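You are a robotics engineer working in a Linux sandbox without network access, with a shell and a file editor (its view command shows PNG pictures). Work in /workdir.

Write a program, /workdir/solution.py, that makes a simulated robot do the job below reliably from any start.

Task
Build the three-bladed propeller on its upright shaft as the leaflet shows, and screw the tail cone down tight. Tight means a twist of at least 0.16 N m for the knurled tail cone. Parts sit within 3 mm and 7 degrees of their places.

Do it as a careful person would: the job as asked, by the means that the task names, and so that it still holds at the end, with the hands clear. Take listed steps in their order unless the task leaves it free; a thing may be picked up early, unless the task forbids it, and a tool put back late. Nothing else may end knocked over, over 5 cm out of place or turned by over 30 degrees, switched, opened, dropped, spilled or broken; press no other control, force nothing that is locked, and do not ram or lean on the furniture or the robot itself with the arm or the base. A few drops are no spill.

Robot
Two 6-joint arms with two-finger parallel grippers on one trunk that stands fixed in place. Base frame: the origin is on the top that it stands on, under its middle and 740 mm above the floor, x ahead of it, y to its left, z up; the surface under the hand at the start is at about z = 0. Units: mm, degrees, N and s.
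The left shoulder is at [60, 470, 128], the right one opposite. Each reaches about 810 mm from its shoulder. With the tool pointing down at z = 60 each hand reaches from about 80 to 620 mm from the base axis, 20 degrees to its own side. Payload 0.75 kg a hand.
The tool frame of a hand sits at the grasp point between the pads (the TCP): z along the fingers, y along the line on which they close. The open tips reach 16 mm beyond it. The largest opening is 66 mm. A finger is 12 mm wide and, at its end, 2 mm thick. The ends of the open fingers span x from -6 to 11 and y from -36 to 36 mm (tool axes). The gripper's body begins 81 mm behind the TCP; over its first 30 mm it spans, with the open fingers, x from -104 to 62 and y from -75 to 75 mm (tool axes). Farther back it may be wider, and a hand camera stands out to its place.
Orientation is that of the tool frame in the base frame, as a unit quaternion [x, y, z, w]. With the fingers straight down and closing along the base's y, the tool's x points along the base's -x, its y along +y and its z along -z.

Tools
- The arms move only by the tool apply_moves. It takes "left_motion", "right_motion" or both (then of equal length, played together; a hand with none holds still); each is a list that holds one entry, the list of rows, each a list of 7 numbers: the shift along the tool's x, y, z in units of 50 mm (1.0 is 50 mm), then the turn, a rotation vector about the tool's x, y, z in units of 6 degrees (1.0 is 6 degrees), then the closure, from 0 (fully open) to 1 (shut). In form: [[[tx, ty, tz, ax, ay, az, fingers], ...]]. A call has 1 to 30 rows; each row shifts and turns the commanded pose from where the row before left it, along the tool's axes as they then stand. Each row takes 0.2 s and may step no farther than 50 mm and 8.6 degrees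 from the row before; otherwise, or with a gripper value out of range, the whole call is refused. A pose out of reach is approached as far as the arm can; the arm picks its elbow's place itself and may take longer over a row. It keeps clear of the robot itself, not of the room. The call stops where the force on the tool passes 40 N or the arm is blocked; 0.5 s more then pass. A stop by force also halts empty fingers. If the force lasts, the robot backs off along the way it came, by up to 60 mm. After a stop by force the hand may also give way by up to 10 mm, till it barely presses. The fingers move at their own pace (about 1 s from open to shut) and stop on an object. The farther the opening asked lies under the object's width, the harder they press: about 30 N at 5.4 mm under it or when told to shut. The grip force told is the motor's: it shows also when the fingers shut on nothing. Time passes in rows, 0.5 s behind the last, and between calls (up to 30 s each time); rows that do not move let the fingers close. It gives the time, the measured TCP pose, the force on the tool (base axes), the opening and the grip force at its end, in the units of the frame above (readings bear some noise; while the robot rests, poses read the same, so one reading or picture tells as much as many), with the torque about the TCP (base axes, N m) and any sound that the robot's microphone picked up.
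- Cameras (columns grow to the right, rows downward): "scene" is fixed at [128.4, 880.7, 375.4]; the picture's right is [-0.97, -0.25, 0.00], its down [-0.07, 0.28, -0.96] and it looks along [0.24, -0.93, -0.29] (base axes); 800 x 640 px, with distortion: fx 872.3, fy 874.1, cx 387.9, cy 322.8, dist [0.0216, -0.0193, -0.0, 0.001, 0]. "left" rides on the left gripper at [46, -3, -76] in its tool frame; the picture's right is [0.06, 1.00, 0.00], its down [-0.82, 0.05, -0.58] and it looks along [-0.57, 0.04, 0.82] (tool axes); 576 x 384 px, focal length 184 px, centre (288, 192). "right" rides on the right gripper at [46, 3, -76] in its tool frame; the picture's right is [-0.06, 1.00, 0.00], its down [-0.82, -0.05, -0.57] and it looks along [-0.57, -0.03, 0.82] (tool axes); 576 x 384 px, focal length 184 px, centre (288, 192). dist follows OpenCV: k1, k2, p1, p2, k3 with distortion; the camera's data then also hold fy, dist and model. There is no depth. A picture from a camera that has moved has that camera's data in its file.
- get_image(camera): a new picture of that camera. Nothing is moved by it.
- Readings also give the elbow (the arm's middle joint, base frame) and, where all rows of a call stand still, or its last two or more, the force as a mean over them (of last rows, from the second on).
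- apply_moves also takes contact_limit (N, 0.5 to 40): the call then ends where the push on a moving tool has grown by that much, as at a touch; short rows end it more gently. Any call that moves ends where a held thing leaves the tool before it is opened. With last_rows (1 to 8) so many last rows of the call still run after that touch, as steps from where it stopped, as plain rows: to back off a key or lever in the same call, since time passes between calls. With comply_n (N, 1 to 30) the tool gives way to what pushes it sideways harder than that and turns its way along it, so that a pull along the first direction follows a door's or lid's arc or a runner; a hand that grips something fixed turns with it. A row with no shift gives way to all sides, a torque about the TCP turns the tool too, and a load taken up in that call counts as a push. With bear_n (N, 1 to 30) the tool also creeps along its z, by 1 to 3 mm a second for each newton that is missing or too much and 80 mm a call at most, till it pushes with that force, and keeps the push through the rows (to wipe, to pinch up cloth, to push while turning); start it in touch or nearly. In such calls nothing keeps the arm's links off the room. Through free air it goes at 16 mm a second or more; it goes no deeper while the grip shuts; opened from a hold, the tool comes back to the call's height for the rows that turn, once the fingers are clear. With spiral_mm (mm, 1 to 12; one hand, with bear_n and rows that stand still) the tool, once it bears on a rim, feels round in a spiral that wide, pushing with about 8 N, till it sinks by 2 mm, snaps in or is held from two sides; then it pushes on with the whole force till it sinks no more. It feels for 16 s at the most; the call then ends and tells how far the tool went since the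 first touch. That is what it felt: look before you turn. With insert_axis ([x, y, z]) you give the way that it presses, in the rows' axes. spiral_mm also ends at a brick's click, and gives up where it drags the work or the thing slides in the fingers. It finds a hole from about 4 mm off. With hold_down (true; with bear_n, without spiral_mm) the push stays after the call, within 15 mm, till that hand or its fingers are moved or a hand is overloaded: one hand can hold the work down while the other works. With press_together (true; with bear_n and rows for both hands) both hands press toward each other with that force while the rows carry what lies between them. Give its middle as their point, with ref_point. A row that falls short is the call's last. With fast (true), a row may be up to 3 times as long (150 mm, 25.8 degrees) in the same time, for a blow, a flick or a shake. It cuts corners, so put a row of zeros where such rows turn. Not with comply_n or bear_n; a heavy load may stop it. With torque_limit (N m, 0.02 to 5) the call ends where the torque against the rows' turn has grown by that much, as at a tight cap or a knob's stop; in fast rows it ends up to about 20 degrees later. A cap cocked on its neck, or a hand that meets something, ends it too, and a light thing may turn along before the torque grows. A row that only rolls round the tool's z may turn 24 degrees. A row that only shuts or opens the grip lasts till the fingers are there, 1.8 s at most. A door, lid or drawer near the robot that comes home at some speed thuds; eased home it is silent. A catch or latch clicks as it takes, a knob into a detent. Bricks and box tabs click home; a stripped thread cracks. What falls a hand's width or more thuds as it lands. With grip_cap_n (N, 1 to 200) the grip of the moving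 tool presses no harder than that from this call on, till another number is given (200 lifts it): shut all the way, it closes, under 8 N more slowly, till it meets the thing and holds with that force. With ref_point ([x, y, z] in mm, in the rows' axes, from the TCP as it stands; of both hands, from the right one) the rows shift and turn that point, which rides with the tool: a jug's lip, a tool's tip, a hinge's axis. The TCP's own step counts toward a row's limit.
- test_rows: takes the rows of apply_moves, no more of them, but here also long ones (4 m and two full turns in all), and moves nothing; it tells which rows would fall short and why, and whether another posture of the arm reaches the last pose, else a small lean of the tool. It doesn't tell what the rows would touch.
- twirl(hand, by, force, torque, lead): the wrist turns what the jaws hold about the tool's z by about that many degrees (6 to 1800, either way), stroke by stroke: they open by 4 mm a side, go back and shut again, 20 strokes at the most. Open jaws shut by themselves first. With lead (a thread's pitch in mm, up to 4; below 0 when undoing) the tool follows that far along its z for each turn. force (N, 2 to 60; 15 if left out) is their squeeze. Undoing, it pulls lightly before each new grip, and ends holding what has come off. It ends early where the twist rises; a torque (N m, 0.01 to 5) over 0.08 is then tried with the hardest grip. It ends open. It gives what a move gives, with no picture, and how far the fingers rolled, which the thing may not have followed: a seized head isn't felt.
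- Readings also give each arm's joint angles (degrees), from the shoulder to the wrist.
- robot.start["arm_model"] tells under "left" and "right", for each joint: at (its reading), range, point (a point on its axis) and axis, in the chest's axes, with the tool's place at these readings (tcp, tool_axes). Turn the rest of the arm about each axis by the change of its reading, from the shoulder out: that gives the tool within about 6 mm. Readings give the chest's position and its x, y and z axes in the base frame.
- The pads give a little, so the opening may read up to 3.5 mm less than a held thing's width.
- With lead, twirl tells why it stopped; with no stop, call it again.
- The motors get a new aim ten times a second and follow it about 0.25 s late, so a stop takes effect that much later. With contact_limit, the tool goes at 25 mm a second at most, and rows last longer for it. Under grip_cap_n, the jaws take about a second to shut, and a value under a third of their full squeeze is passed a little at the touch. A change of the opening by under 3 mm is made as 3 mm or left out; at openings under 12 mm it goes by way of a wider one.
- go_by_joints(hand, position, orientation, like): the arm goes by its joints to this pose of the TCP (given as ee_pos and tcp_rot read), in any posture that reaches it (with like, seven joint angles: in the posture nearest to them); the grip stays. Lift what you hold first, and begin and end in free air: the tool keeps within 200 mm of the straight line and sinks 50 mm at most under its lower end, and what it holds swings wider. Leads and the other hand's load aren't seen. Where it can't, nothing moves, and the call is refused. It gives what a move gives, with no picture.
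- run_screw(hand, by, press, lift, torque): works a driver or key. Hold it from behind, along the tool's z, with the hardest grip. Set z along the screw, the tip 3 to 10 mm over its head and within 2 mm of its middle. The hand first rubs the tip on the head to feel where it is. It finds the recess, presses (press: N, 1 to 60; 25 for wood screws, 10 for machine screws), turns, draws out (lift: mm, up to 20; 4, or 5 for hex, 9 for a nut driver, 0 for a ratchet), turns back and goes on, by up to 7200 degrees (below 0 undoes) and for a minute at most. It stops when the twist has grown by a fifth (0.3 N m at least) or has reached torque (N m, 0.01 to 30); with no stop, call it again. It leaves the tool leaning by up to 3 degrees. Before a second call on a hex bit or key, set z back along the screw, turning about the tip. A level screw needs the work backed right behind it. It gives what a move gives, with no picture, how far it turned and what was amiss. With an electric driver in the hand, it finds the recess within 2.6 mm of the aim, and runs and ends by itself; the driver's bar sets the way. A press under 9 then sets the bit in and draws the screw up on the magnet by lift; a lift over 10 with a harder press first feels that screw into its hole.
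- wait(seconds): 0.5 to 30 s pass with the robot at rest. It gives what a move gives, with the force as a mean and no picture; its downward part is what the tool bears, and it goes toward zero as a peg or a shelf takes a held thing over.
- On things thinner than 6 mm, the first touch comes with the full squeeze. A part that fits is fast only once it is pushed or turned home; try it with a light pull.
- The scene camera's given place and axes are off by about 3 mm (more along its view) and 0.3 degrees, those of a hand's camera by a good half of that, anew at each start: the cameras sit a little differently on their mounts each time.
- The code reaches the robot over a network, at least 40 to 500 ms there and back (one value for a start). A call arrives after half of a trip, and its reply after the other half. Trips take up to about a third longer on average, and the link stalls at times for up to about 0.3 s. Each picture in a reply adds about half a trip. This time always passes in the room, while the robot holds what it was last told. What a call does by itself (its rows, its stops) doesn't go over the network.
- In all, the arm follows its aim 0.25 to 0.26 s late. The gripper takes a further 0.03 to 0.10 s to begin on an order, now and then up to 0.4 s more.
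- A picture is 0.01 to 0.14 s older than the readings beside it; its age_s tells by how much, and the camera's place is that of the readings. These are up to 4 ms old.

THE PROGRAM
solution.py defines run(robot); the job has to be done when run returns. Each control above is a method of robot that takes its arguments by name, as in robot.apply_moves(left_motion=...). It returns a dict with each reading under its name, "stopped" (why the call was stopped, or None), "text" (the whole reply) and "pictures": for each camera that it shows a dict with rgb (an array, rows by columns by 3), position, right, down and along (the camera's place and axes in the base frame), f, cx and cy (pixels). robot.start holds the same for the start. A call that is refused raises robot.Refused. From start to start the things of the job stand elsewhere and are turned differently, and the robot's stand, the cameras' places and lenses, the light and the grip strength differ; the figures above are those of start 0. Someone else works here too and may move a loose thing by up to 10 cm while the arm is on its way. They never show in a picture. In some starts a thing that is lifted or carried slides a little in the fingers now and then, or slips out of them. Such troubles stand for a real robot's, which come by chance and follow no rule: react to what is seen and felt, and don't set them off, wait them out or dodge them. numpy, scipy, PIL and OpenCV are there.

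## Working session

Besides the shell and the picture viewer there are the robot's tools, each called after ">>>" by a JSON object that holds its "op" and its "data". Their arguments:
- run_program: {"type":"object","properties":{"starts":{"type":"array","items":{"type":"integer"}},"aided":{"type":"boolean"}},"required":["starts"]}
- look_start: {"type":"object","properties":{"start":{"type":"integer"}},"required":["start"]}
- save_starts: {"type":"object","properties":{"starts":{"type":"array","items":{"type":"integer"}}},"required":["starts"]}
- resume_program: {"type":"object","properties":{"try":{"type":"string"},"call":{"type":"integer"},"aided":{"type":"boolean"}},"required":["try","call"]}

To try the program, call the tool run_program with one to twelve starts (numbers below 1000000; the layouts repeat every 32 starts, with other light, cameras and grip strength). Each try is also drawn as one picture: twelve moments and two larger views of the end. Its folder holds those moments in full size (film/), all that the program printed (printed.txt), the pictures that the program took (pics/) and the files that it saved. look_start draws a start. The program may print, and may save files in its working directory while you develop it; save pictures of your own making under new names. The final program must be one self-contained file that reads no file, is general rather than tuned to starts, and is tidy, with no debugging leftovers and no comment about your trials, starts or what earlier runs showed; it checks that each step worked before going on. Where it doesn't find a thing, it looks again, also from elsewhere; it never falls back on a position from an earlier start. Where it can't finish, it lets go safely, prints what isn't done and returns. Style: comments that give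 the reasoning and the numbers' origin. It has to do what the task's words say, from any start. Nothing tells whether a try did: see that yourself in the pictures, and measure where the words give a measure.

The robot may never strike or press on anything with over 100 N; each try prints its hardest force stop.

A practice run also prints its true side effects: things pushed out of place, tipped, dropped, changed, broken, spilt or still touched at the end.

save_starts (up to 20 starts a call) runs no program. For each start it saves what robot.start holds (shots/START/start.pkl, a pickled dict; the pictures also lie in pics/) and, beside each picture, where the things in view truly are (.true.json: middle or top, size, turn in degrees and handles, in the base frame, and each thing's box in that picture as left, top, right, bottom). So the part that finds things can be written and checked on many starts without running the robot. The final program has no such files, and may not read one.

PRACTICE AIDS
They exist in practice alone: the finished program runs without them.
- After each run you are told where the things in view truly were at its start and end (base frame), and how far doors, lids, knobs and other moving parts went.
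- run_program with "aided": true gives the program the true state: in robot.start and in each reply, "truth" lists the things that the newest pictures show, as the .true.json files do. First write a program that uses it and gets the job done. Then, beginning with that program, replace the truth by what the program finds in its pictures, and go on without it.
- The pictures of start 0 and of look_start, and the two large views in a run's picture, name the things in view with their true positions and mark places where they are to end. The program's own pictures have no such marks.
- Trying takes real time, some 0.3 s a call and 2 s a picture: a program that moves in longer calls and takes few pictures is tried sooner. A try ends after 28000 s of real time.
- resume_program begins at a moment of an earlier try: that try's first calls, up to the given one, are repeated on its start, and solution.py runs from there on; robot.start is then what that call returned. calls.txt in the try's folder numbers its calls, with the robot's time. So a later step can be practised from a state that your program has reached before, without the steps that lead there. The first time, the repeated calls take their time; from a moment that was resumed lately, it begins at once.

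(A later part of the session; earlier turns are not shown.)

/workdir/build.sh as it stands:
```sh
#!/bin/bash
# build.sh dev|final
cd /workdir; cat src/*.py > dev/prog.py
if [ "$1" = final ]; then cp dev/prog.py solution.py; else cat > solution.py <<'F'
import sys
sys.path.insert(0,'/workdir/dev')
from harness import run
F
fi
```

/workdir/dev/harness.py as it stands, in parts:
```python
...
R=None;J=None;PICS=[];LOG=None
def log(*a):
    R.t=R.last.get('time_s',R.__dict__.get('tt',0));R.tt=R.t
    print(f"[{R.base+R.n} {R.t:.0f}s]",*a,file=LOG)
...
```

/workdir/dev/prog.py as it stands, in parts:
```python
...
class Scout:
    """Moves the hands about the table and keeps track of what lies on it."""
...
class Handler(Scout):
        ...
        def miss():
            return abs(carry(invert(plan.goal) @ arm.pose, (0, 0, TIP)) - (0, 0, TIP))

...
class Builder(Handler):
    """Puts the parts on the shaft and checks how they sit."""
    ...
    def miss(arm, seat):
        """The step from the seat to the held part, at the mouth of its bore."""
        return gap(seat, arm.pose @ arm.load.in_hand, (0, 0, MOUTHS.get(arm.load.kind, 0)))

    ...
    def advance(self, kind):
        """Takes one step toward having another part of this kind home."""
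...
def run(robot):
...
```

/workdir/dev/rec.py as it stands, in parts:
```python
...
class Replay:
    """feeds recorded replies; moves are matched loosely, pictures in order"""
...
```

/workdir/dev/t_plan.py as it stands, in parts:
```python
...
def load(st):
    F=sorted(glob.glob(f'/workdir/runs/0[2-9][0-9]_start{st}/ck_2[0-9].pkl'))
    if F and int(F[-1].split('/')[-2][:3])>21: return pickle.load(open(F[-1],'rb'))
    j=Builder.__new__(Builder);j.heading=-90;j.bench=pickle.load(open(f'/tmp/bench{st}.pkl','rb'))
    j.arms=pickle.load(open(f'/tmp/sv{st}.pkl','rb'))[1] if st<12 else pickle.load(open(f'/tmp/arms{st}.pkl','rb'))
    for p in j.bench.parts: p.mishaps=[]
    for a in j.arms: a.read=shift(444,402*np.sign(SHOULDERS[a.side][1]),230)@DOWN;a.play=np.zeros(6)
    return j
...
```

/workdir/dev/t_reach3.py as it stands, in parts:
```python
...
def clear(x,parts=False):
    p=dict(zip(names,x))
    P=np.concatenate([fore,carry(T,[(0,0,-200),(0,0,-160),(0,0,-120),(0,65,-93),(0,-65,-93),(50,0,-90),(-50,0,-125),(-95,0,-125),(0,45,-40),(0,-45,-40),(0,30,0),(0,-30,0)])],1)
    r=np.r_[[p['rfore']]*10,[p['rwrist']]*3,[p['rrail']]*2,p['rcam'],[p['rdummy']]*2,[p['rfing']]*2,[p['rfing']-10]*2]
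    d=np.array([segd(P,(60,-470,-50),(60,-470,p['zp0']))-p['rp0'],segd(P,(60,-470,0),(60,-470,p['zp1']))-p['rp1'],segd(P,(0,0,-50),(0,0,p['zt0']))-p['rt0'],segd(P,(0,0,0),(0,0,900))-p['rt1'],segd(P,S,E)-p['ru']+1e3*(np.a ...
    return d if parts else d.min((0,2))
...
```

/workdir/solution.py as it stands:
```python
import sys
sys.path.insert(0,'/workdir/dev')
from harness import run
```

View /workdir/pics/v.png

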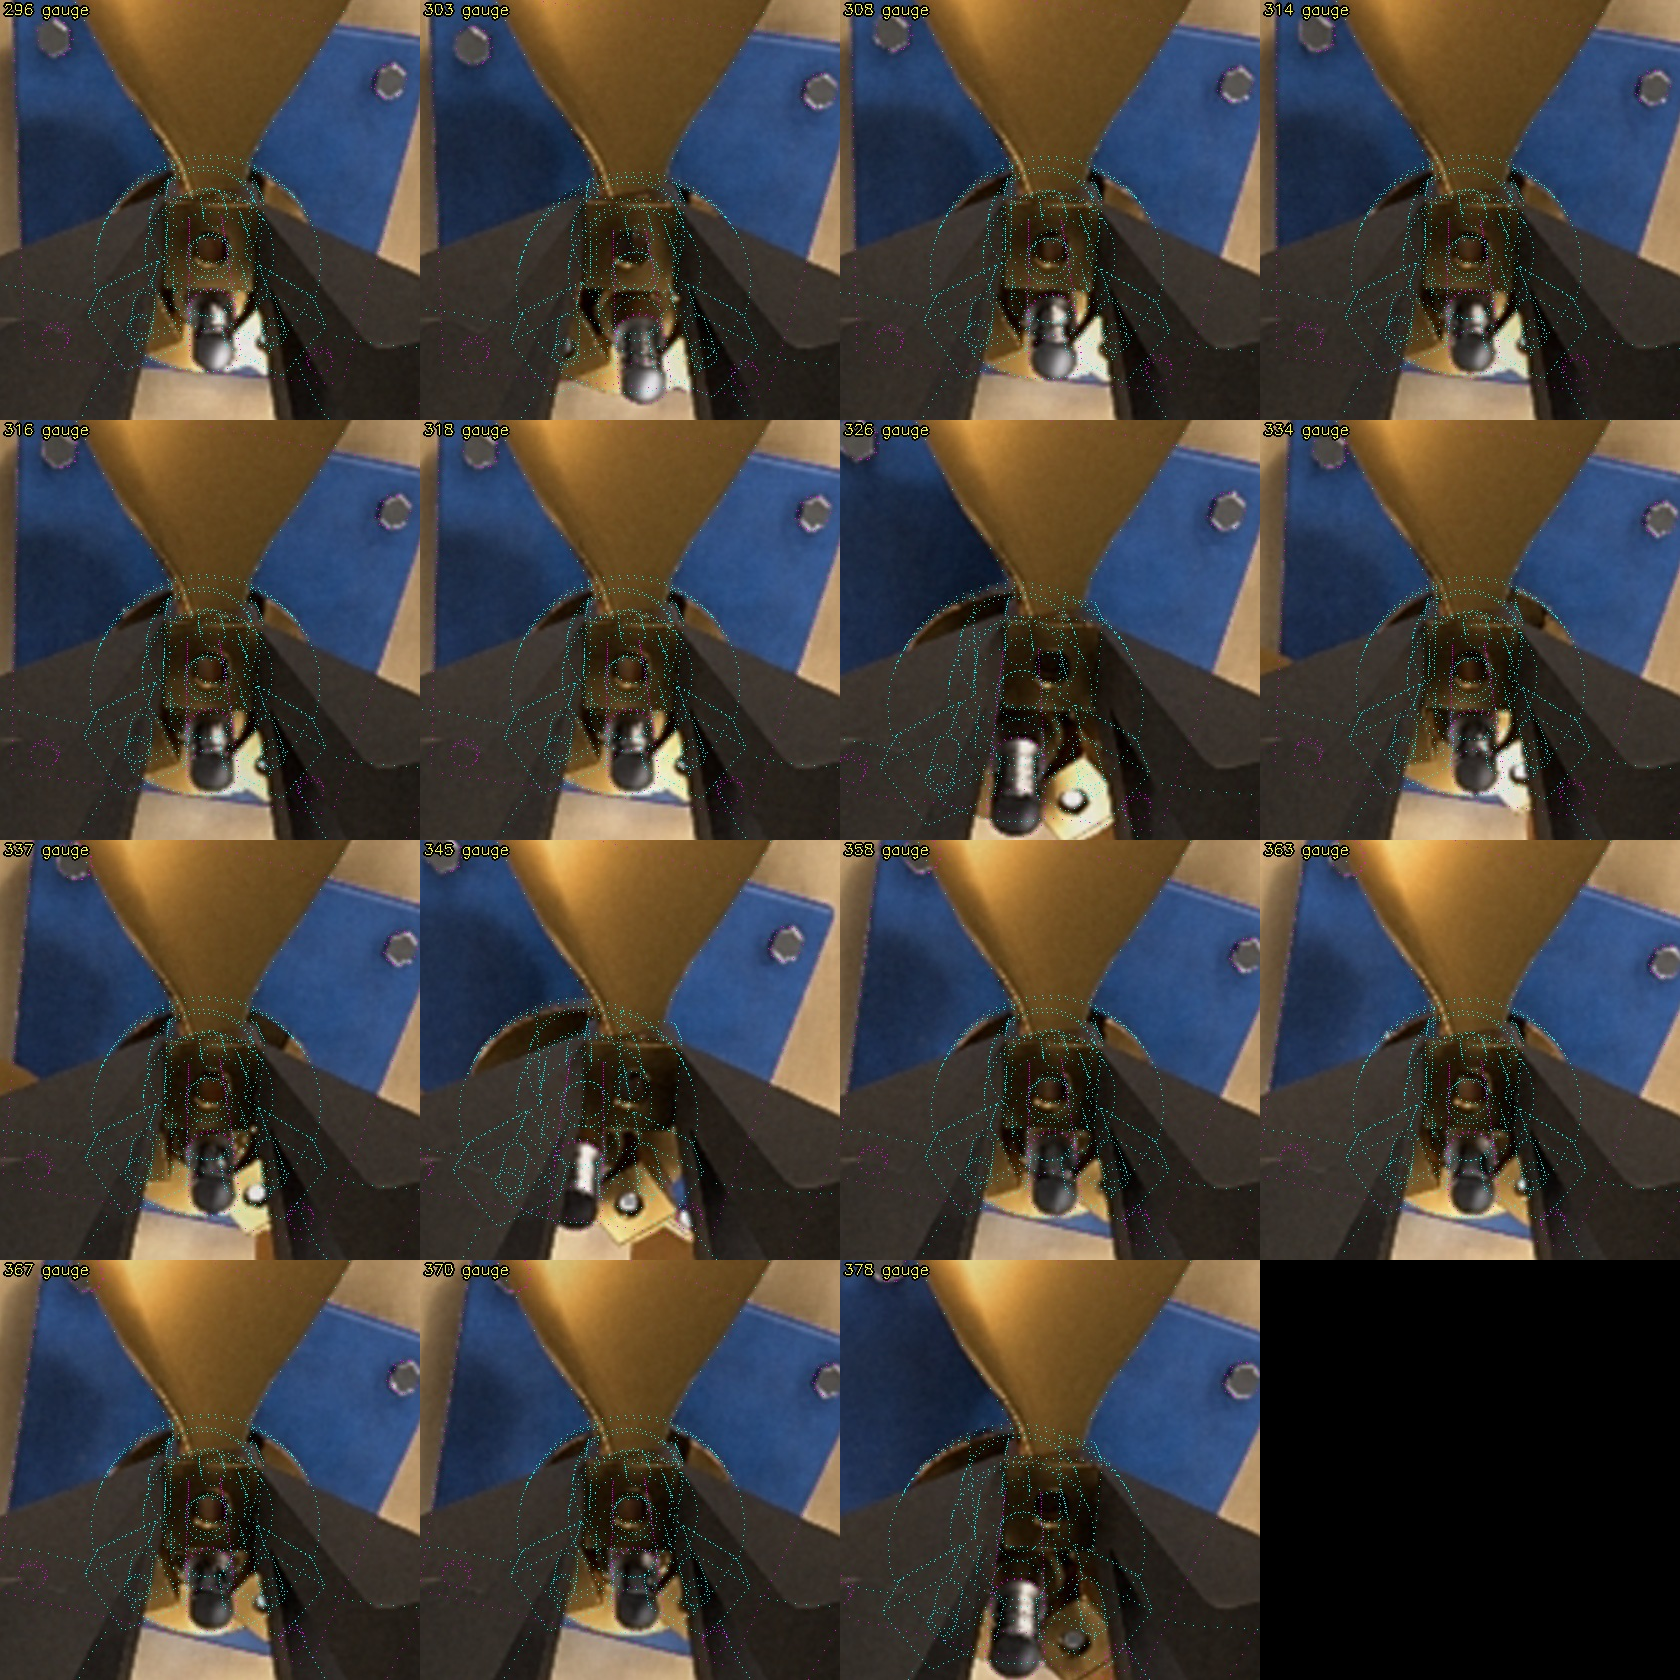

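```bash
cd /workdir && ./build.sh dev && cat > dev/t_bias.py <<'EOF'
# replays the vane steps and notes the miss (radial, tangential) at each line-up end and pressed gauge
import sys,pickle,glob,io,contextlib,re
import prog,rec
from prog import *
def one(run):
    out=[];R=rec.Replay(run);l0,g0=Builder.line_up,Scout.gauge;S={}
    def own(arm,seat):
        m=Builder.miss(arm,seat);return np.r_[m[:2]@seat[:2,0],m[:2]@(-seat[1,0],seat[0,0]),m[2]]
    def l(j,arm,seat,h):
        r=l0(j,arm,seat,h);S['seat']=r;S['m']=own(arm,r);S['fresh']=1;return r
    def g(j,arm,pressed=False):
        pre=own(arm,S['seat']) if pressed and arm.load.kind=='vane' and 'seat' in S else None
        r=g0(j,arm,pressed)
        if pre is not None:
            p=arm.load;out.append((run[-2:],R.n,arm.side,S['fresh'],round(p.in_hand[0,0]),round(np.degrees(np.arcsin(p.in_hand[2,0]))),S['m'],pre,own(arm,S['seat']),p.in_hand[:3,3],p.score));S['fresh']=0
        return r
    Builder.line_up,Scout.gauge=l,g
    for n in re.findall(r'CHECKPOINT (\d+) vane',open(f'/workdir/runs/{run}/log.txt').read()):
        j=pickle.load(open(f'/workdir/runs/{run}/ck_{n}.pkl','rb'));R.n=int(n);S.clear()
        for a in j.arms:a.robot=R
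        j.check_stack=lambda *a:None
        try: j.advance('vane')
        except (rec.End,Trouble): pass
    Builder.line_up,Scout.gauge=l0,g0
    return out
if __name__=='__main__':
    from multiprocessing import Pool
    cv2.setNumThreads(1);np.set_printoptions(precision=1,suppress=True,linewidth=200,sign=' ')
    with Pool(2) as p: res=sum(p.map(one,sorted(f.split('/')[-1] for r in sys.argv[1:] for f in glob.glob(f'/workdir/runs/{r}_start*'))),[])
    pickle.dump(res,open('/tmp/bias.pkl','wb'))
    for r in sorted(res,key=lambda r:r[4]):
        if r[3]:print(*r[:3],*r[4:10],'FAIL' if r[8][2]>8.4 else '')
EOF
cd dev; export OMP_NUM_THREADS=1 OPENBLAS_NUM_THREADS=1; time python t_bias.py 031
```

```text
64 224 left -1 10 [-1.4 -1.2 15.6] [ 0.1 -0.8  4.7] [-1.1 -1.5  5.6] [  2.2   0.2  14.4] 
64 266 right -1 30 [ 0.  -0.5 17.7] [-0.7  0.7  3.2] [-0.1 -0.6  3.5] [ 3.8 -0.7 14.9] 
65 266 right -1 6 [-0.   0.1 16.7] [-0.1 -0.5  3.7] [-0.1  0.3  3.4] [ 4.9 -0.1 15.2] 
66 277 right -1 11 [  0.6   0.4  16.3] [-1.4 -0.1  4.8] [-0.4  0.1  4.5] [  3.9   0.3  12.7] 
67 294 right -1 11 [  0.3   0.6  17.4] [-0.5 -1.3  4.4] [-0.6 -0.2  4.6] [  4.3   0.3  14.2] 
67 357 left -1 21 [  0.5   1.5  17.7] [-0.7 -1.   4.8] [-0.2 -0.3  6.4] [ 2.9 -1.   9.7] 
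67 458 right -1 -16 [ 0.3 -1.9 22.6] [-0.2 -3.4 10.7] [ 1.  -3.  11.1] [ 2.8 -0.2 15.5] FAIL
67 490 right -1 -15 [  0.6   1.1  17.1] [-0.3  0.8  6.1] [ 0.1  1.5  7.5] [  3.7   0.1  14.5] 
68 290 right -1 19 [  2.    0.2  17.5] [-0.5  0.1  5.3] [ 1.8  0.3  6. ] [ 3.7 -0.1 16.5] 
69 246 right -1 10 [-1.6 -0.6 16.5] [ 0.9  0.9  2.2] [-0.7 -0.2  1.9] [ 3.2 -0.5 13.6] 
69 357 right -1 -4 [-0.7 -0.  18.4] [-0.  -0.1  3.8] [ 0.1 -0.2  3.4] [  3.7   0.2  13.8] 
70 308 right -1 -10 [-0.4 -0.  14.6] [ 0.5 -0.8  5.2] [-0.3 -1.   4.2] [ 3.8 -0.1 13. ] 
71 294 right -1 -22 [-0.1 -0.5 14.5] [-0.2  0.3  5.4] [-0.1 -1.2  4.9] [ 4.1 -0.  13.3] 
73 198 left -1 9 [-0.4 -0.4 17.2] [-0.2  0.2  6.1] [-0.2 -0.3  6.4] [ 3.1 -0.  13.6] 
74 198 left -1 10 [-0.3 -0.4 18.1] [ 0.4  1.   3.3] [-0.   0.8  2.8] [  2.6   0.1  15. ] 
74 249 right -1 -8 [  0.3   0.5  17.1] [ 0.3 -0.3  4.8] [ 0.4  0.   4.7] [ 3.9 -0.4 15.7] 
76 298 right -1 -23 [-1.4 -1.7 15.8] [ 0.7 -1.   4.5] [-0.3 -2.3  4.2] [ 3.3 -0.1 14.1] 
76 352 right -1 -8 [ 0.8 -1.5 16.6] [-1.4  0.7  6.3] [-1.  -0.4  6.3] [ 3.4 -0.1 16.4] 
76 463 left -1 0 [-0.8  3.1 13.4] [-0.3  2.5 13.1] [-0.5  2.7 13. ] [ 3.7 -0.1 13.8] FAIL
76 509 left -1 0 [ 0.1  1.5  9. ] [ 0.2  1.5  5.7] [ 0.1  2.1  5.6] [  3.7   0.2  13.7] 
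64 333 left 1 11 [  0.2   0.3  18.7] [-0.4 -1.2  4.9] [ 0.2 -0.7  5. ] [  4.3   0.2  14.7] 
65 219 right 1 -1 [-0.3 -1.  17.6] [ 0.7  1.2  4.5] [ 0.1 -0.3  4.1] [ 3.5 -0.1 14.8] 
65 314 right 1 3 [ 0.1 -0.9 15.9] [-0.4 -1.2 14.8] [-0.1 -1.  12.8] [ 3.4 -0.  18.3] FAIL
65 328 right 1 3 [ 0.1 -0.6 16.6] [-1.5 -5.3  4.9] [-1.1 -4.9  3.4] [ 3.3 -0.2 18.5] 
65 340 right 1 3 [-0.4  0.6 18.2] [-1.1 -4.2  5.4] [-0.8 -4.2  3.8] [ 3.4 -0.2 18.4] 
66 225 right 1 0 [ 0.4 -0.3 18.8] [-0.2  0.6  5.2] [-0.3  0.5  4.5] [ 3.4 -0.3 14.6] 
66 330 right 1 8 [-0.6  0.1 16.3] [ 0.6 -1.4  3.9] [-0.  -0.9  3.1] [ 4.1 -0.1 16.3] 
68 237 right 1 8 [-1.6 -1.1 16.8] [ 1.  -0.4  4.3] [-0.1 -1.3  4. ] [ 5.1 -0.2 15.8] 
68 393 right 1 20 [-1.4  0.2 16.9] [ 0.8 -2.5  3.5] [-0.7 -1.1  3.2] [ 4.9 -0.2 14.7] 
69 200 right 1 0 [  1.5   1.3  15.4] [-0.9 -1.2  5.4] [ 0.3 -0.3  4.8] [  3.3   0.1  15. ] 
70 208 right 1 32 [  1.1   1.3  18.4] [-0.5  1.4 11.1] [  0.6   2.3  11.2] [ 3.7 -0.3 14.9] FAIL
70 249 right 1 32 [  0.8   0.3  12.9] [-2.1 -0.5  2.4] [-0.5  0.2  2.4] [ 3.7 -0.4 14.9] 
70 358 left 1 -22 [  0.2   0.3  17.4] [-1.2 -0.7  5.3] [-0.4 -0.   5.2] [  4.4   0.1  16.1] 
71 213 left 1 -30 [ 0.1 -0.5 16.5] [-0.5 -1.9  5.4] [-0.4 -1.7  5.2] [  2.9   0.2  15.4] 
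71 250 right 1 30 [-0.2  0.6 14.8] [ 0.1 -1.   3.2] [-0.6 -0.1  3.4] [ 2.8 -0.3 15.1] 
72 286 right 1 -1 [ 1.5 -0.1 16.2] [-0.9 -0.8  4.3] [ 0.4 -1.3  3.7] [  1.7   0.1  13.9] 
72 346 left 1 -9 [  0.6   1.3  17.6] [  0.2   1.8  12.4] [  0.6   1.6  12.5] [  2.3   0.2  13.8] FAIL
72 371 left 1 -9 [ 0.3 -0.9 16.4] [-1.4 -1.1  2. ] [-0.7 -1.5  2.1] [  2.3   0.2  13.8] 
72 427 left 1 -11 [  2.2   1.   17.7] [ 0.2 -0.3 12.6] [  2.1   0.7  12.6] [  3.   0.  16.] FAIL
72 459 left 1 -11 [  1.4   1.1  17.3] [-2.8 -1.   0.1] [-0.7  0.1 -0.4] [ 3.  -0.1 16.2] 
73 247 left 1 10 [ 0.2 -0.8 16.9] [ 0.1 -1.6  6.3] [ 0.3 -1.7  6. ] [ 3.  -0.  15.8] 
73 303 left 1 9 [  0.4   0.9  19.3] [  2.5   1.2  12.8] [  2.7   2.3  13. ] [  2.9   0.3  13.1] FAIL
73 326 left 1 9 [-0.1  0.7 17.6] [-0.9 -6.7  3.9] [-0.9 -5.6  4.2] [  2.9   0.1  13.4] 
73 345 left 1 9 [  0.1   0.4  17.2] [ -0.  -11.2  12.6] [ 0.1 -9.5 12.5] [  2.7   0.   13.9] FAIL
73 378 left 1 9 [-0.2  1.2 18.5] [-1.5 -7.5  3.3] [-1.1 -6.   3.2] [  2.7   0.1  14. ] 
73 461 left 1 9 [-0.2  1.4 16.5] [-0.2 -0.6  1. ] [-0.3  0.7  0.7] [  2.2   0.1  14.4] 
74 299 left 1 -17 [ 0.2 -0.7 16.7] [-0.7 -0.2  4.7] [-0.3 -0.5  4.3] [  1.3   0.2  13.1] 
real	1m59.930s
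user	3m21.584s
sys	0m1.286s
```

```bash
cd /workdir && ls && wc -l src/*.py && cat build.sh && cat src/g_build.py
```

```text
bak
build.sh
dev
lay.py
pics
runs
shots
solution.py
src
start0
   285 src/a_geom.py
   345 src/b_vision.py
   368 src/c_arm.py
   208 src/d_bench.py
   231 src/d_plan.py
   274 src/e_job.py
   144 src/f_work.py
   422 src/g_build.py
  2277 total
#!/bin/bash
# build.sh dev|final
cd /workdir; cat src/*.py > dev/prog.py
if [ "$1" = final ]; then cp dev/prog.py solution.py; else cat > solution.py <<'F'
import sys
sys.path.insert(0,'/workdir/dev')
from harness import run
F
fi
# -------------------------------------------------------------------------- assembling

SEAT_HEIGHTS = {'bearing': 38, 'washer': 66, 'dowelled half': 70, 'vane': 84.8,
                'toothed half': 82, 'cone': 103}
MOUTHS = {'vane': -6.8, 'toothed half': 10}  # where a bore begins, if not at the origin
DOWEL_TOP = 89.4
SHAFT_STEP = 99  # where the thread ends and the shaft widens
HUB = ('dowelled half', 'vane', 'toothed half')
HEADING = -90  # the leaflet's view from above has one blade along the board, to the right
ON_STACK = .42  # of its edges, a part on the stack shows over 0.55, an absent one 0.25
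STILL_THERE = .27  # one that later parts half hide still shows 0.38, an empty place 0.15
STROKE = 150  # the wrist rolls this far to either side
PITCH = 1.25  # of the cone's thread
TWIST = .22  # N m: the 0.16 asked, and a third more for what rubs
SURELY_TIGHT = .25  # as read at rest, when the wrist's own friction shows by up to 0.09


def entry(kind):
    """How high over its seat a part is when its bore meets the shaft's or dowel's end."""
    top = DOWEL_TOP if kind == 'vane' else SHAFT_TOP
    return top - SEAT_HEIGHTS[kind] - MOUTHS.get(kind, 0)


def heading_of(pose):
    return np.arctan2(pose[1, 0], pose[0, 0]) / DEG


def within_third(angle):
    """The hub looks the same after a third of a turn."""
    return (angle + 60) % 120 - 60


class Builder(Handler):
    """Puts the parts on the shaft and checks how they sit."""

    def __init__(self, robot):
        super().__init__(robot)
        self.heading = HEADING  # of the hub, which turns freely till the cone is tight

    @property
    def askew(self):
        return abs(within_third(self.heading - HEADING))

    @property
    def loads(self):
        return [(arm.load.shape, arm.pose @ arm.load.in_hand) for arm in self.arms if arm.load]

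    def about_shaft(self, angle):
        return self.bench.board @ turn(2, angle) @ invert(self.bench.board)

    def seats(self, kind, taken=None):
        """The poses in which the next part of this kind may go on the shaft."""
        seat = self.bench.board @ shift(z=SEAT_HEIGHTS[kind]) @ turn(2, self.heading)
        if kind != 'vane':
            return [seat]
        taken = [p for p in self.bench.stack if p.kind == kind] if taken is None else taken
        return [s for s in seat @ THIRDS @ shift(DOWEL_CIRCLE)
                if all(length((s - p.pose)[:2, 3]) > 10 for p in taken)]

    def look_at_stack(self, count):
        return self.look_at(carry(self.bench.board, (0, 0, SHAFT_TOP - 10)), count)

    def follow_hub(self, views, spins=(0,)):
        """Measures how far the hub has turned, trying from each of the spins; returns that."""
        hub = [p for p in self.bench.stack if p.kind in HUB and p.in_hand is None]
        if not hub:
            return 0
        about = carry(self.bench.board, (0, 0, SEAT_HEIGHTS['vane']))

        def fitted(spin, views, blurs, hiding):
            shapes = [(p.shape, self.about_shaft(spin) @ p.pose) for p in hub]
            targets = [Target(view, *own, None,
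                              self.loads + [s for s in shapes if hiding and s is not own])
                       for view in views for own in shapes]
            step, share, _ = fit(targets, about, spread(.3, .3, .5, .3, .3, 3), blurs)
            return share, spin + step[5]

        spin = max(fitted(spin, views[:1], (4, 2.5, 1.5), False) for spin in spins)[1]
        spin = fitted(spin, views, (2, 1.3, 1), True)[1]
        self.heading += spin
        for part in hub:
            part.pose = self.about_shaft(spin) @ part.pose
        return spin

    def in_place(self, views, part):
        """Whether a part of the stack still shows where it was."""
        others = [(STEELWORK, self.bench.board)] + self.loads + [
            (p.shape, p.pose) for p in self.bench.stack if p is not part]
        return refine(views, part.kind, part.pose, spread(.4, .4, .5, 1, 1, 1),
                      (2, 1.3, 1, .7), others)[1] > STILL_THERE

    def find_on_stack(self, views, kind, seat):
        """The share of edges and the pose of the best fit of a part at or over this seat."""
        others = [(STEELWORK, self.bench.board)] + [
            (p.shape, p.pose) for p in self.bench.stack if p.kind != kind]

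        def fitted(height, spin):
            return refine(views, kind, shift(z=height) @ seat @ turn(2, spin),
                          spread(.4, .4, 2, 3, 3, 5), (2.5, 1.5, 1, .7), others)[::-1]

        share, pose = fitted(0, 0)
        if share < .75:
            share, pose = best_of(fitted(height, 0) for height in np.arange(0, entry(kind), 4))
        # A toothed half that is down has the heading of the hub.
        if kind == 'dowelled half' or kind == 'toothed half' and gap(seat, pose)[2] > 5:
            height = gap(seat, pose)[2]
            share, pose = best_of(fitted(height, spin) for spin in range(-60, 60, 10))
        return share, pose

    def check_stack(self, views, kind):
        """Lists the parts of this kind that are truly on the stack, and whether they are home."""
        self.follow_hub(views, range(-60, 60, 6))
        self.bench.parts = [p for p in self.bench.parts if not (p.fitted and p.kind == kind)]
        for seat in self.seats(kind):
            share, pose = self.find_on_stack(views, kind, seat)
            if share > ON_STACK:
                part = Part(kind, pose, share)
                part.fitted = True
                # A vane droops by 6 degrees till the toothed half clamps it.
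                tilt = angle_between(pose[:3, 2], UP) - 5 * (kind == 'vane')
                part.home = gap(seat, pose)[2] < 3 and tilt < 6 and kind != 'cone'
                if kind == 'dowelled half':
                    self.heading = heading_of(invert(self.bench.board) @ pose)
                if kind == 'toothed half':
                    part.home &= self.askew < 3.5
                self.bench.parts.append(part)
        hub = [p for p in self.bench.stack if p.kind in HUB]
        gone = [p for p in hub if not self.in_place(views, p)]
        if len(gone) < len(hub):  # a half that doesn't show is then only hidden
            gone = [p for p in gone if p.kind == 'vane']
        self.bench.parts = [p for p in self.bench.parts if p not in gone]

    def choose_seat(self, arm):
        part = arm.load
        costs, places = rate_seats(self.bench, arm, part, self.seats(part.kind),
                                   invert(part.in_hand)[None])
        if not np.isfinite(costs[0]):
            raise Trouble(f'the {part.kind} sits too much askew in the fingers')
        return places[0]

    @staticmethod
    def miss(arm, seat):
        """The step from the seat to the held part, at the mouth of its bore."""
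        return gap(seat, arm.pose @ arm.load.in_hand, (0, 0, MOUTHS.get(arm.load.kind, 0)))

    def line_up(self, arm, seat, height):
        """Holds the part this high over its seat; returns the seat as it now stands."""
        part = arm.load
        mouth = (0, 0, MOUTHS.get(part.kind, 0))
        for _ in range(4):
            arm.settle(shift(z=height) @ seat @ invert(part.in_hand),
                       carry(part.in_hand, mouth), height=2)
            view = self.gauge(arm)
            if part.kind in HUB:
                seat = self.about_shaft(self.follow_hub([view])) @ seat
            miss = self.miss(arm, seat)
            if length(miss[:2]) < .8 and length(miss[3:5]) < 2.5:
                break
            if arm.resting:
                height = miss[2] + 3
        return seat

    def start_on(self, arm):
        """Gets the held part's bore over the end of the shaft or dowel; returns its seat."""
        part = arm.load
        top = entry(part.kind)
        # On the rim a part reads up to 1 mm low; the cone slips on by only 4 mm.
        entered, well_in = (top - 2, top - 3) if part.kind == 'cone' else (top - 3, top - 5)
        for attempt in range(4):
            for _ in range(3):  # on the way the part may shift, and another seat be better
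                seat = self.choose_seat(arm)
                over = shift(z=SHAFT_TOP + 20 - seat[2, 3]) @ seat @ invert(part.in_hand)
                step = gap(arm.pose, over)
                if length(step[:2]) < 12 and length(step[3:]) < 20:
                    break
                self.rise(arm)
                self.go(arm, over)
                self.gauge(arm)
            arm.line(shift(z=top + 8) @ seat @ invert(part.in_hand), 5)
            seat = self.line_up(arm, seat, top + 5.5)
            for _ in range(6):
                arm.sink(.5)
                if self.miss(arm, seat)[2] < well_in:
                    break
            if attempt and self.miss(arm, seat)[2] > entered:
                arm.feel_for_hole()
            self.gauge(arm, pressed=True)
            miss = self.miss(arm, seat)
            if miss[2] < entered and length(miss[:2]) < 4.5:
                part.fitted, part.pose = True, seat
                return seat
            arm.ease()
            arm.lift(max(top + 12 - miss[2], 8))
        raise Trouble(f'the {part.kind} does not go on')

    def lower(self, arm, seat, height):
        """Aims the held part 4 mm under this height over its seat, which is as hard as it
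        can be pushed without sliding in the fingers. Returns whether it got there."""
        arm.line(shift(z=height - 4) @ seat @ invert(arm.load.in_hand), 3, free=False)
        for _ in range(2):
            if self.miss(arm, seat)[2] > height + 2:
                arm.wiggle()
                arm.sink(.4)
        self.gauge(arm, pressed=True)
        return self.miss(arm, seat)[2] < height + 3

    def mesh_teeth(self, arm, seat):
        """Lowers the toothed half till its teeth, 10 mm long, are between the roots. The
        hub would turn along under it, so it is lifted to try a little to either side."""
        for offset in (0, 1.5, -1.5, 3, -3, 5, -5):
            if self.lower(arm, seat @ turn(2, offset), 2):
                return seat @ turn(2, offset)
            arm.line(shift(z=14) @ seat @ invert(arm.load.in_hand), 3, free=False)
            seat = self.about_shaft(self.follow_hub([self.gauge(arm)], (0, -6, 6))) @ seat
        return seat

    def push_home(self, arm, seat):
        """Slides the held part down to its seat. If it stays caught at the shaft's step,
        that is because the hand leans on it; it slips down when the fingers open."""
        part = arm.load
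        step = SHAFT_STEP - seat[2, 3]
        if part.kind == 'toothed half':
            seat = self.mesh_teeth(arm, seat)
        if (part.kind in ('vane', 'toothed half') or self.miss(arm, seat)[2] < step - 4
                or self.lower(arm, seat, step - 5)):
            self.lower(arm, seat, 0)
        if part.kind == 'toothed half' and self.miss(arm, seat)[2] < 5:
            for _ in range(3):  # the teeth now carry the whole hub round
                self.follow_hub([self.look(arm)], (0, -6, 6, -12, 12))
                error = within_third(HEADING - self.heading)
                if abs(error) < 1.5:
                    break
                arm.line(self.about_shaft(error) @ arm.pose, free=False)
        self.let_go(arm, 3.5 if part.kind == 'toothed half' else SPARE)

    def retake(self, part):
        """Brings an open hand round a part on the stack; returns the arm and the seat."""
        kind, ways = part.kind, GRIPS[part.kind]
        costs, places = zip(*(rate_seats(self.bench, arm, part, [part.pose]) for arm in self.arms))
        costs = np.array(costs) + ways.costs
        which, grip = np.unravel_index(costs.argmin(), costs.shape)
        if not np.isfinite(costs.min()):
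            raise Trouble(f'no way to get at the {kind} on the shaft')
        arm, part.pose = self.arms[which], places[which][grip]
        goal = part.pose @ ways.poses[grip]
        self.make_way(arm)
        arm.grip(ways.half + (3.5 if kind == 'toothed half' else SPARE))
        self.go(arm, shift(z=SHAFT_TOP + 55 - goal[2, 3]) @ goal)
        self.look(arm)
        for height in (20, 0):
            arm.line(shift(z=height) @ goal, 5)
            self.look(arm)
        arm.settle(goal, across=1, height=1, rounds=5)
        seats = np.concatenate([s @ ways.symmetries for s in self.seats(kind, ())])
        return arm, min(seats, key=lambda seat: length(gap(seat, part.pose)))

    def find_cone(self, arm, part):
        """The height of the cone over its seat, seen from the open hand around it."""
        seat = self.seats('cone')[0]
        view = self.look(arm)
        part.pose, part.score = refine([view], 'cone', shift(z=gap(seat, part.pose)[2]) @ seat,
                                       spread(.3, .3, 3, .5, .5, .1))
        if part.score < .35:
            raise Trouble('the cone is not on the shaft')
        self.follow_hub([view], (0, -6, 6))
        if self.askew > 5:
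            raise Trouble('the hub has turned')
        return gap(seat, part.pose)[2]

    @staticmethod
    def snug(arm):
        """Turns the held cone on degree by degree; returns the twist that it took. With
        a weak grip the pads slip, and hold best once in some 15 degrees."""
        twists = [0, 0]
        while len(twists) < 32 and twists[-2] < SURELY_TIGHT + .07:
            arm.send([arm.aim @ turn(2, 1)] * 3)
            twists = sorted([*twists, arm.twist])
        return twists[-2]  # the highest reading may be noise

    def screw(self, arm, part):
        """Turns the cone down, stroke by stroke, and then tight."""
        seat = self.seats('cone')[0]

        def around(height):
            """Upright round the knurled band, the fingertips 3 mm over its lower edge."""
            return (shift(*seat[:3, 3]) @ shift(z=height + 3 + TIP)
                    @ turn(2, heading_of(arm.pose @ DOWN)) @ DOWN)

        arm.settle(around(gap(seat, part.pose)[2]), across=1.5)
        stopped, binds, snugs, heights = False, 0, 0, [np.inf] * 2
        for stroke in range(24):  # nine would do
            arm.roll(-STROKE)
            height = self.find_cone(arm, part)
            heights.append(height)
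            arm.settle(around(height), across=.9, height=1.2, rounds=4)
            self.take_hold(arm, part)
            # Heights read up to 2 mm too much. If the pads slip, no twist stops the stroke.
            if height < 4 and (stopped or heights[-3] - height < .6):
                # Each further try asks a little less, for the grip may be too weak.
                part.home = self.snug(arm) > max(SURELY_TIGHT - .02 * snugs, .2)
                snugs += 1
            if not part.home:
                if height > entry('cone') - 6:  # a light push, till the thread has caught
                    arm.sink(min(.8 + .3 * stroke, 2))
                start = arm.joints[5]
                stopped = arm.roll(STROKE, 3 if stopped else 10, torque_limit=TWIST)
                turned = arm.joints[5] - start
                if stopped and turned < 15 and height > 4:  # the thread is crossed
                    binds += 1
                    arm.roll(-STROKE - 15, 5)
                height -= PITCH * turned / 360
            self.let_go(arm, 5)
            part.pose = shift(z=height) @ seat
            if part.home:
                return
            if binds > 3:
                break
        raise Trouble('the cone does not come tight')

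    def advance(self, kind):
        """Takes one step toward having another part of this kind home."""
        part = next((p for p in self.bench.stack if p.kind == kind and not p.home), None)
        if part is not None:
            arm, seat = self.retake(part)
            if kind != 'cone':
                self.take_hold(arm, part)
        else:
            arm = self.fetch(kind)
            if arm is None:
                return
            part, seat = arm.load, self.start_on(arm)
            if kind == 'cone':
                self.let_go(arm, 5)
        count = len(self.bench.stack)
        if kind == 'cone':
            self.screw(arm, part)
        else:
            self.push_home(arm, seat)
            part.pose = seat
        self.rise(arm)
        views = self.look_at_stack(1)
        if kind == 'cone':
            self.follow_hub(views, (0, -6, 6))
        else:
            self.check_stack(views, kind)
        if len(self.bench.stack) < count:
            raise Trouble('a part has come off the stack')

    def fetch(self, kind):
        """Picks up a loose part. Returns the arm if that can seat it; if not, the part is
        set down in a better place or attitude."""
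        planners = [Planner(self.bench, self.arms, part, self.seats(kind))
                    for part in self.bench.parts if part.kind == kind and not part.fitted]
        if not planners:
            raise Trouble(f'no {kind} is to be seen')
        plan, planner = min(((p.pick(self.arms), p) for p in planners), key=lambda p: p[0].cost)
        if not np.isfinite(plan.cost):  # from afar it may only have looked that way
            self.sight(plan.part, self.look_at(plan.part.middle, 3))
            plan = planner.pick(self.arms)
        if not np.isfinite(plan.cost):
            raise Trouble(f'no way to take the {kind}')
        if not self.pick(planner, plan.arm):
            return None
        rest = planner.rest(plan.arm)
        if rest is None:
            return plan.arm
        self.set_down(plan.arm, rest)
        return None

    def recover(self, kind, number):
        """Frees the hands after a step has failed, and finds out how things stand."""
        for arm in self.arms:
            self.withdraw(arm)
        self.check_stack(self.look_at_stack(2), kind)
        for part in self.bench.stack:
            if part.kind == 'toothed half' and self.askew > 3.5:
                part.home = False  # it is taken once more, to turn the hub back
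        if sum(p.kind == kind for p in self.bench.stack) < STOCK[kind]:
            self.survey(number)

    def remaining(self):
        return [kind for kind, count in STOCK.items()
                if sum(p.kind == kind and p.home for p in self.bench.parts) < count]

    def build(self):
        """Works through the leaflet. A part gets ten tries, setting it down included."""
        tries, surveys = dict.fromkeys(STOCK, 0), dict.fromkeys(STOCK, 0)
        troubled = False
        while self.remaining():
            kind = self.remaining()[0]
            tries[kind] += 1
            if tries[kind] > 12 + 2 * STOCK[kind]:
                raise Trouble(f'too many tries for the {kind}')
            try:
                if troubled:
                    surveys[kind] += 1
                    self.recover(kind, surveys[kind] - 1)
                    troubled = False
                if self.remaining()[:1] == [kind]:
                    self.advance(kind)
            except Trouble as trouble:
                print('Starting over on a part:', trouble)
                troubled = True

    def stand_clear(self):
        for arm in self.arms:
            try:
                self.withdraw(arm)
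                self.park(arm)
            except Trouble as trouble:
                print(f'The {arm.side} hand is not clear:', trouble)


def run(robot):
    builder = Builder(robot)
    try:
        builder.first_survey()
        builder.build()
        print('The propeller is built and its tail cone is tight.')
    except Trouble as trouble:
        print(f'Given up: {trouble}. Not done:', ', '.join(builder.remaining()))
    builder.stand_clear()
```

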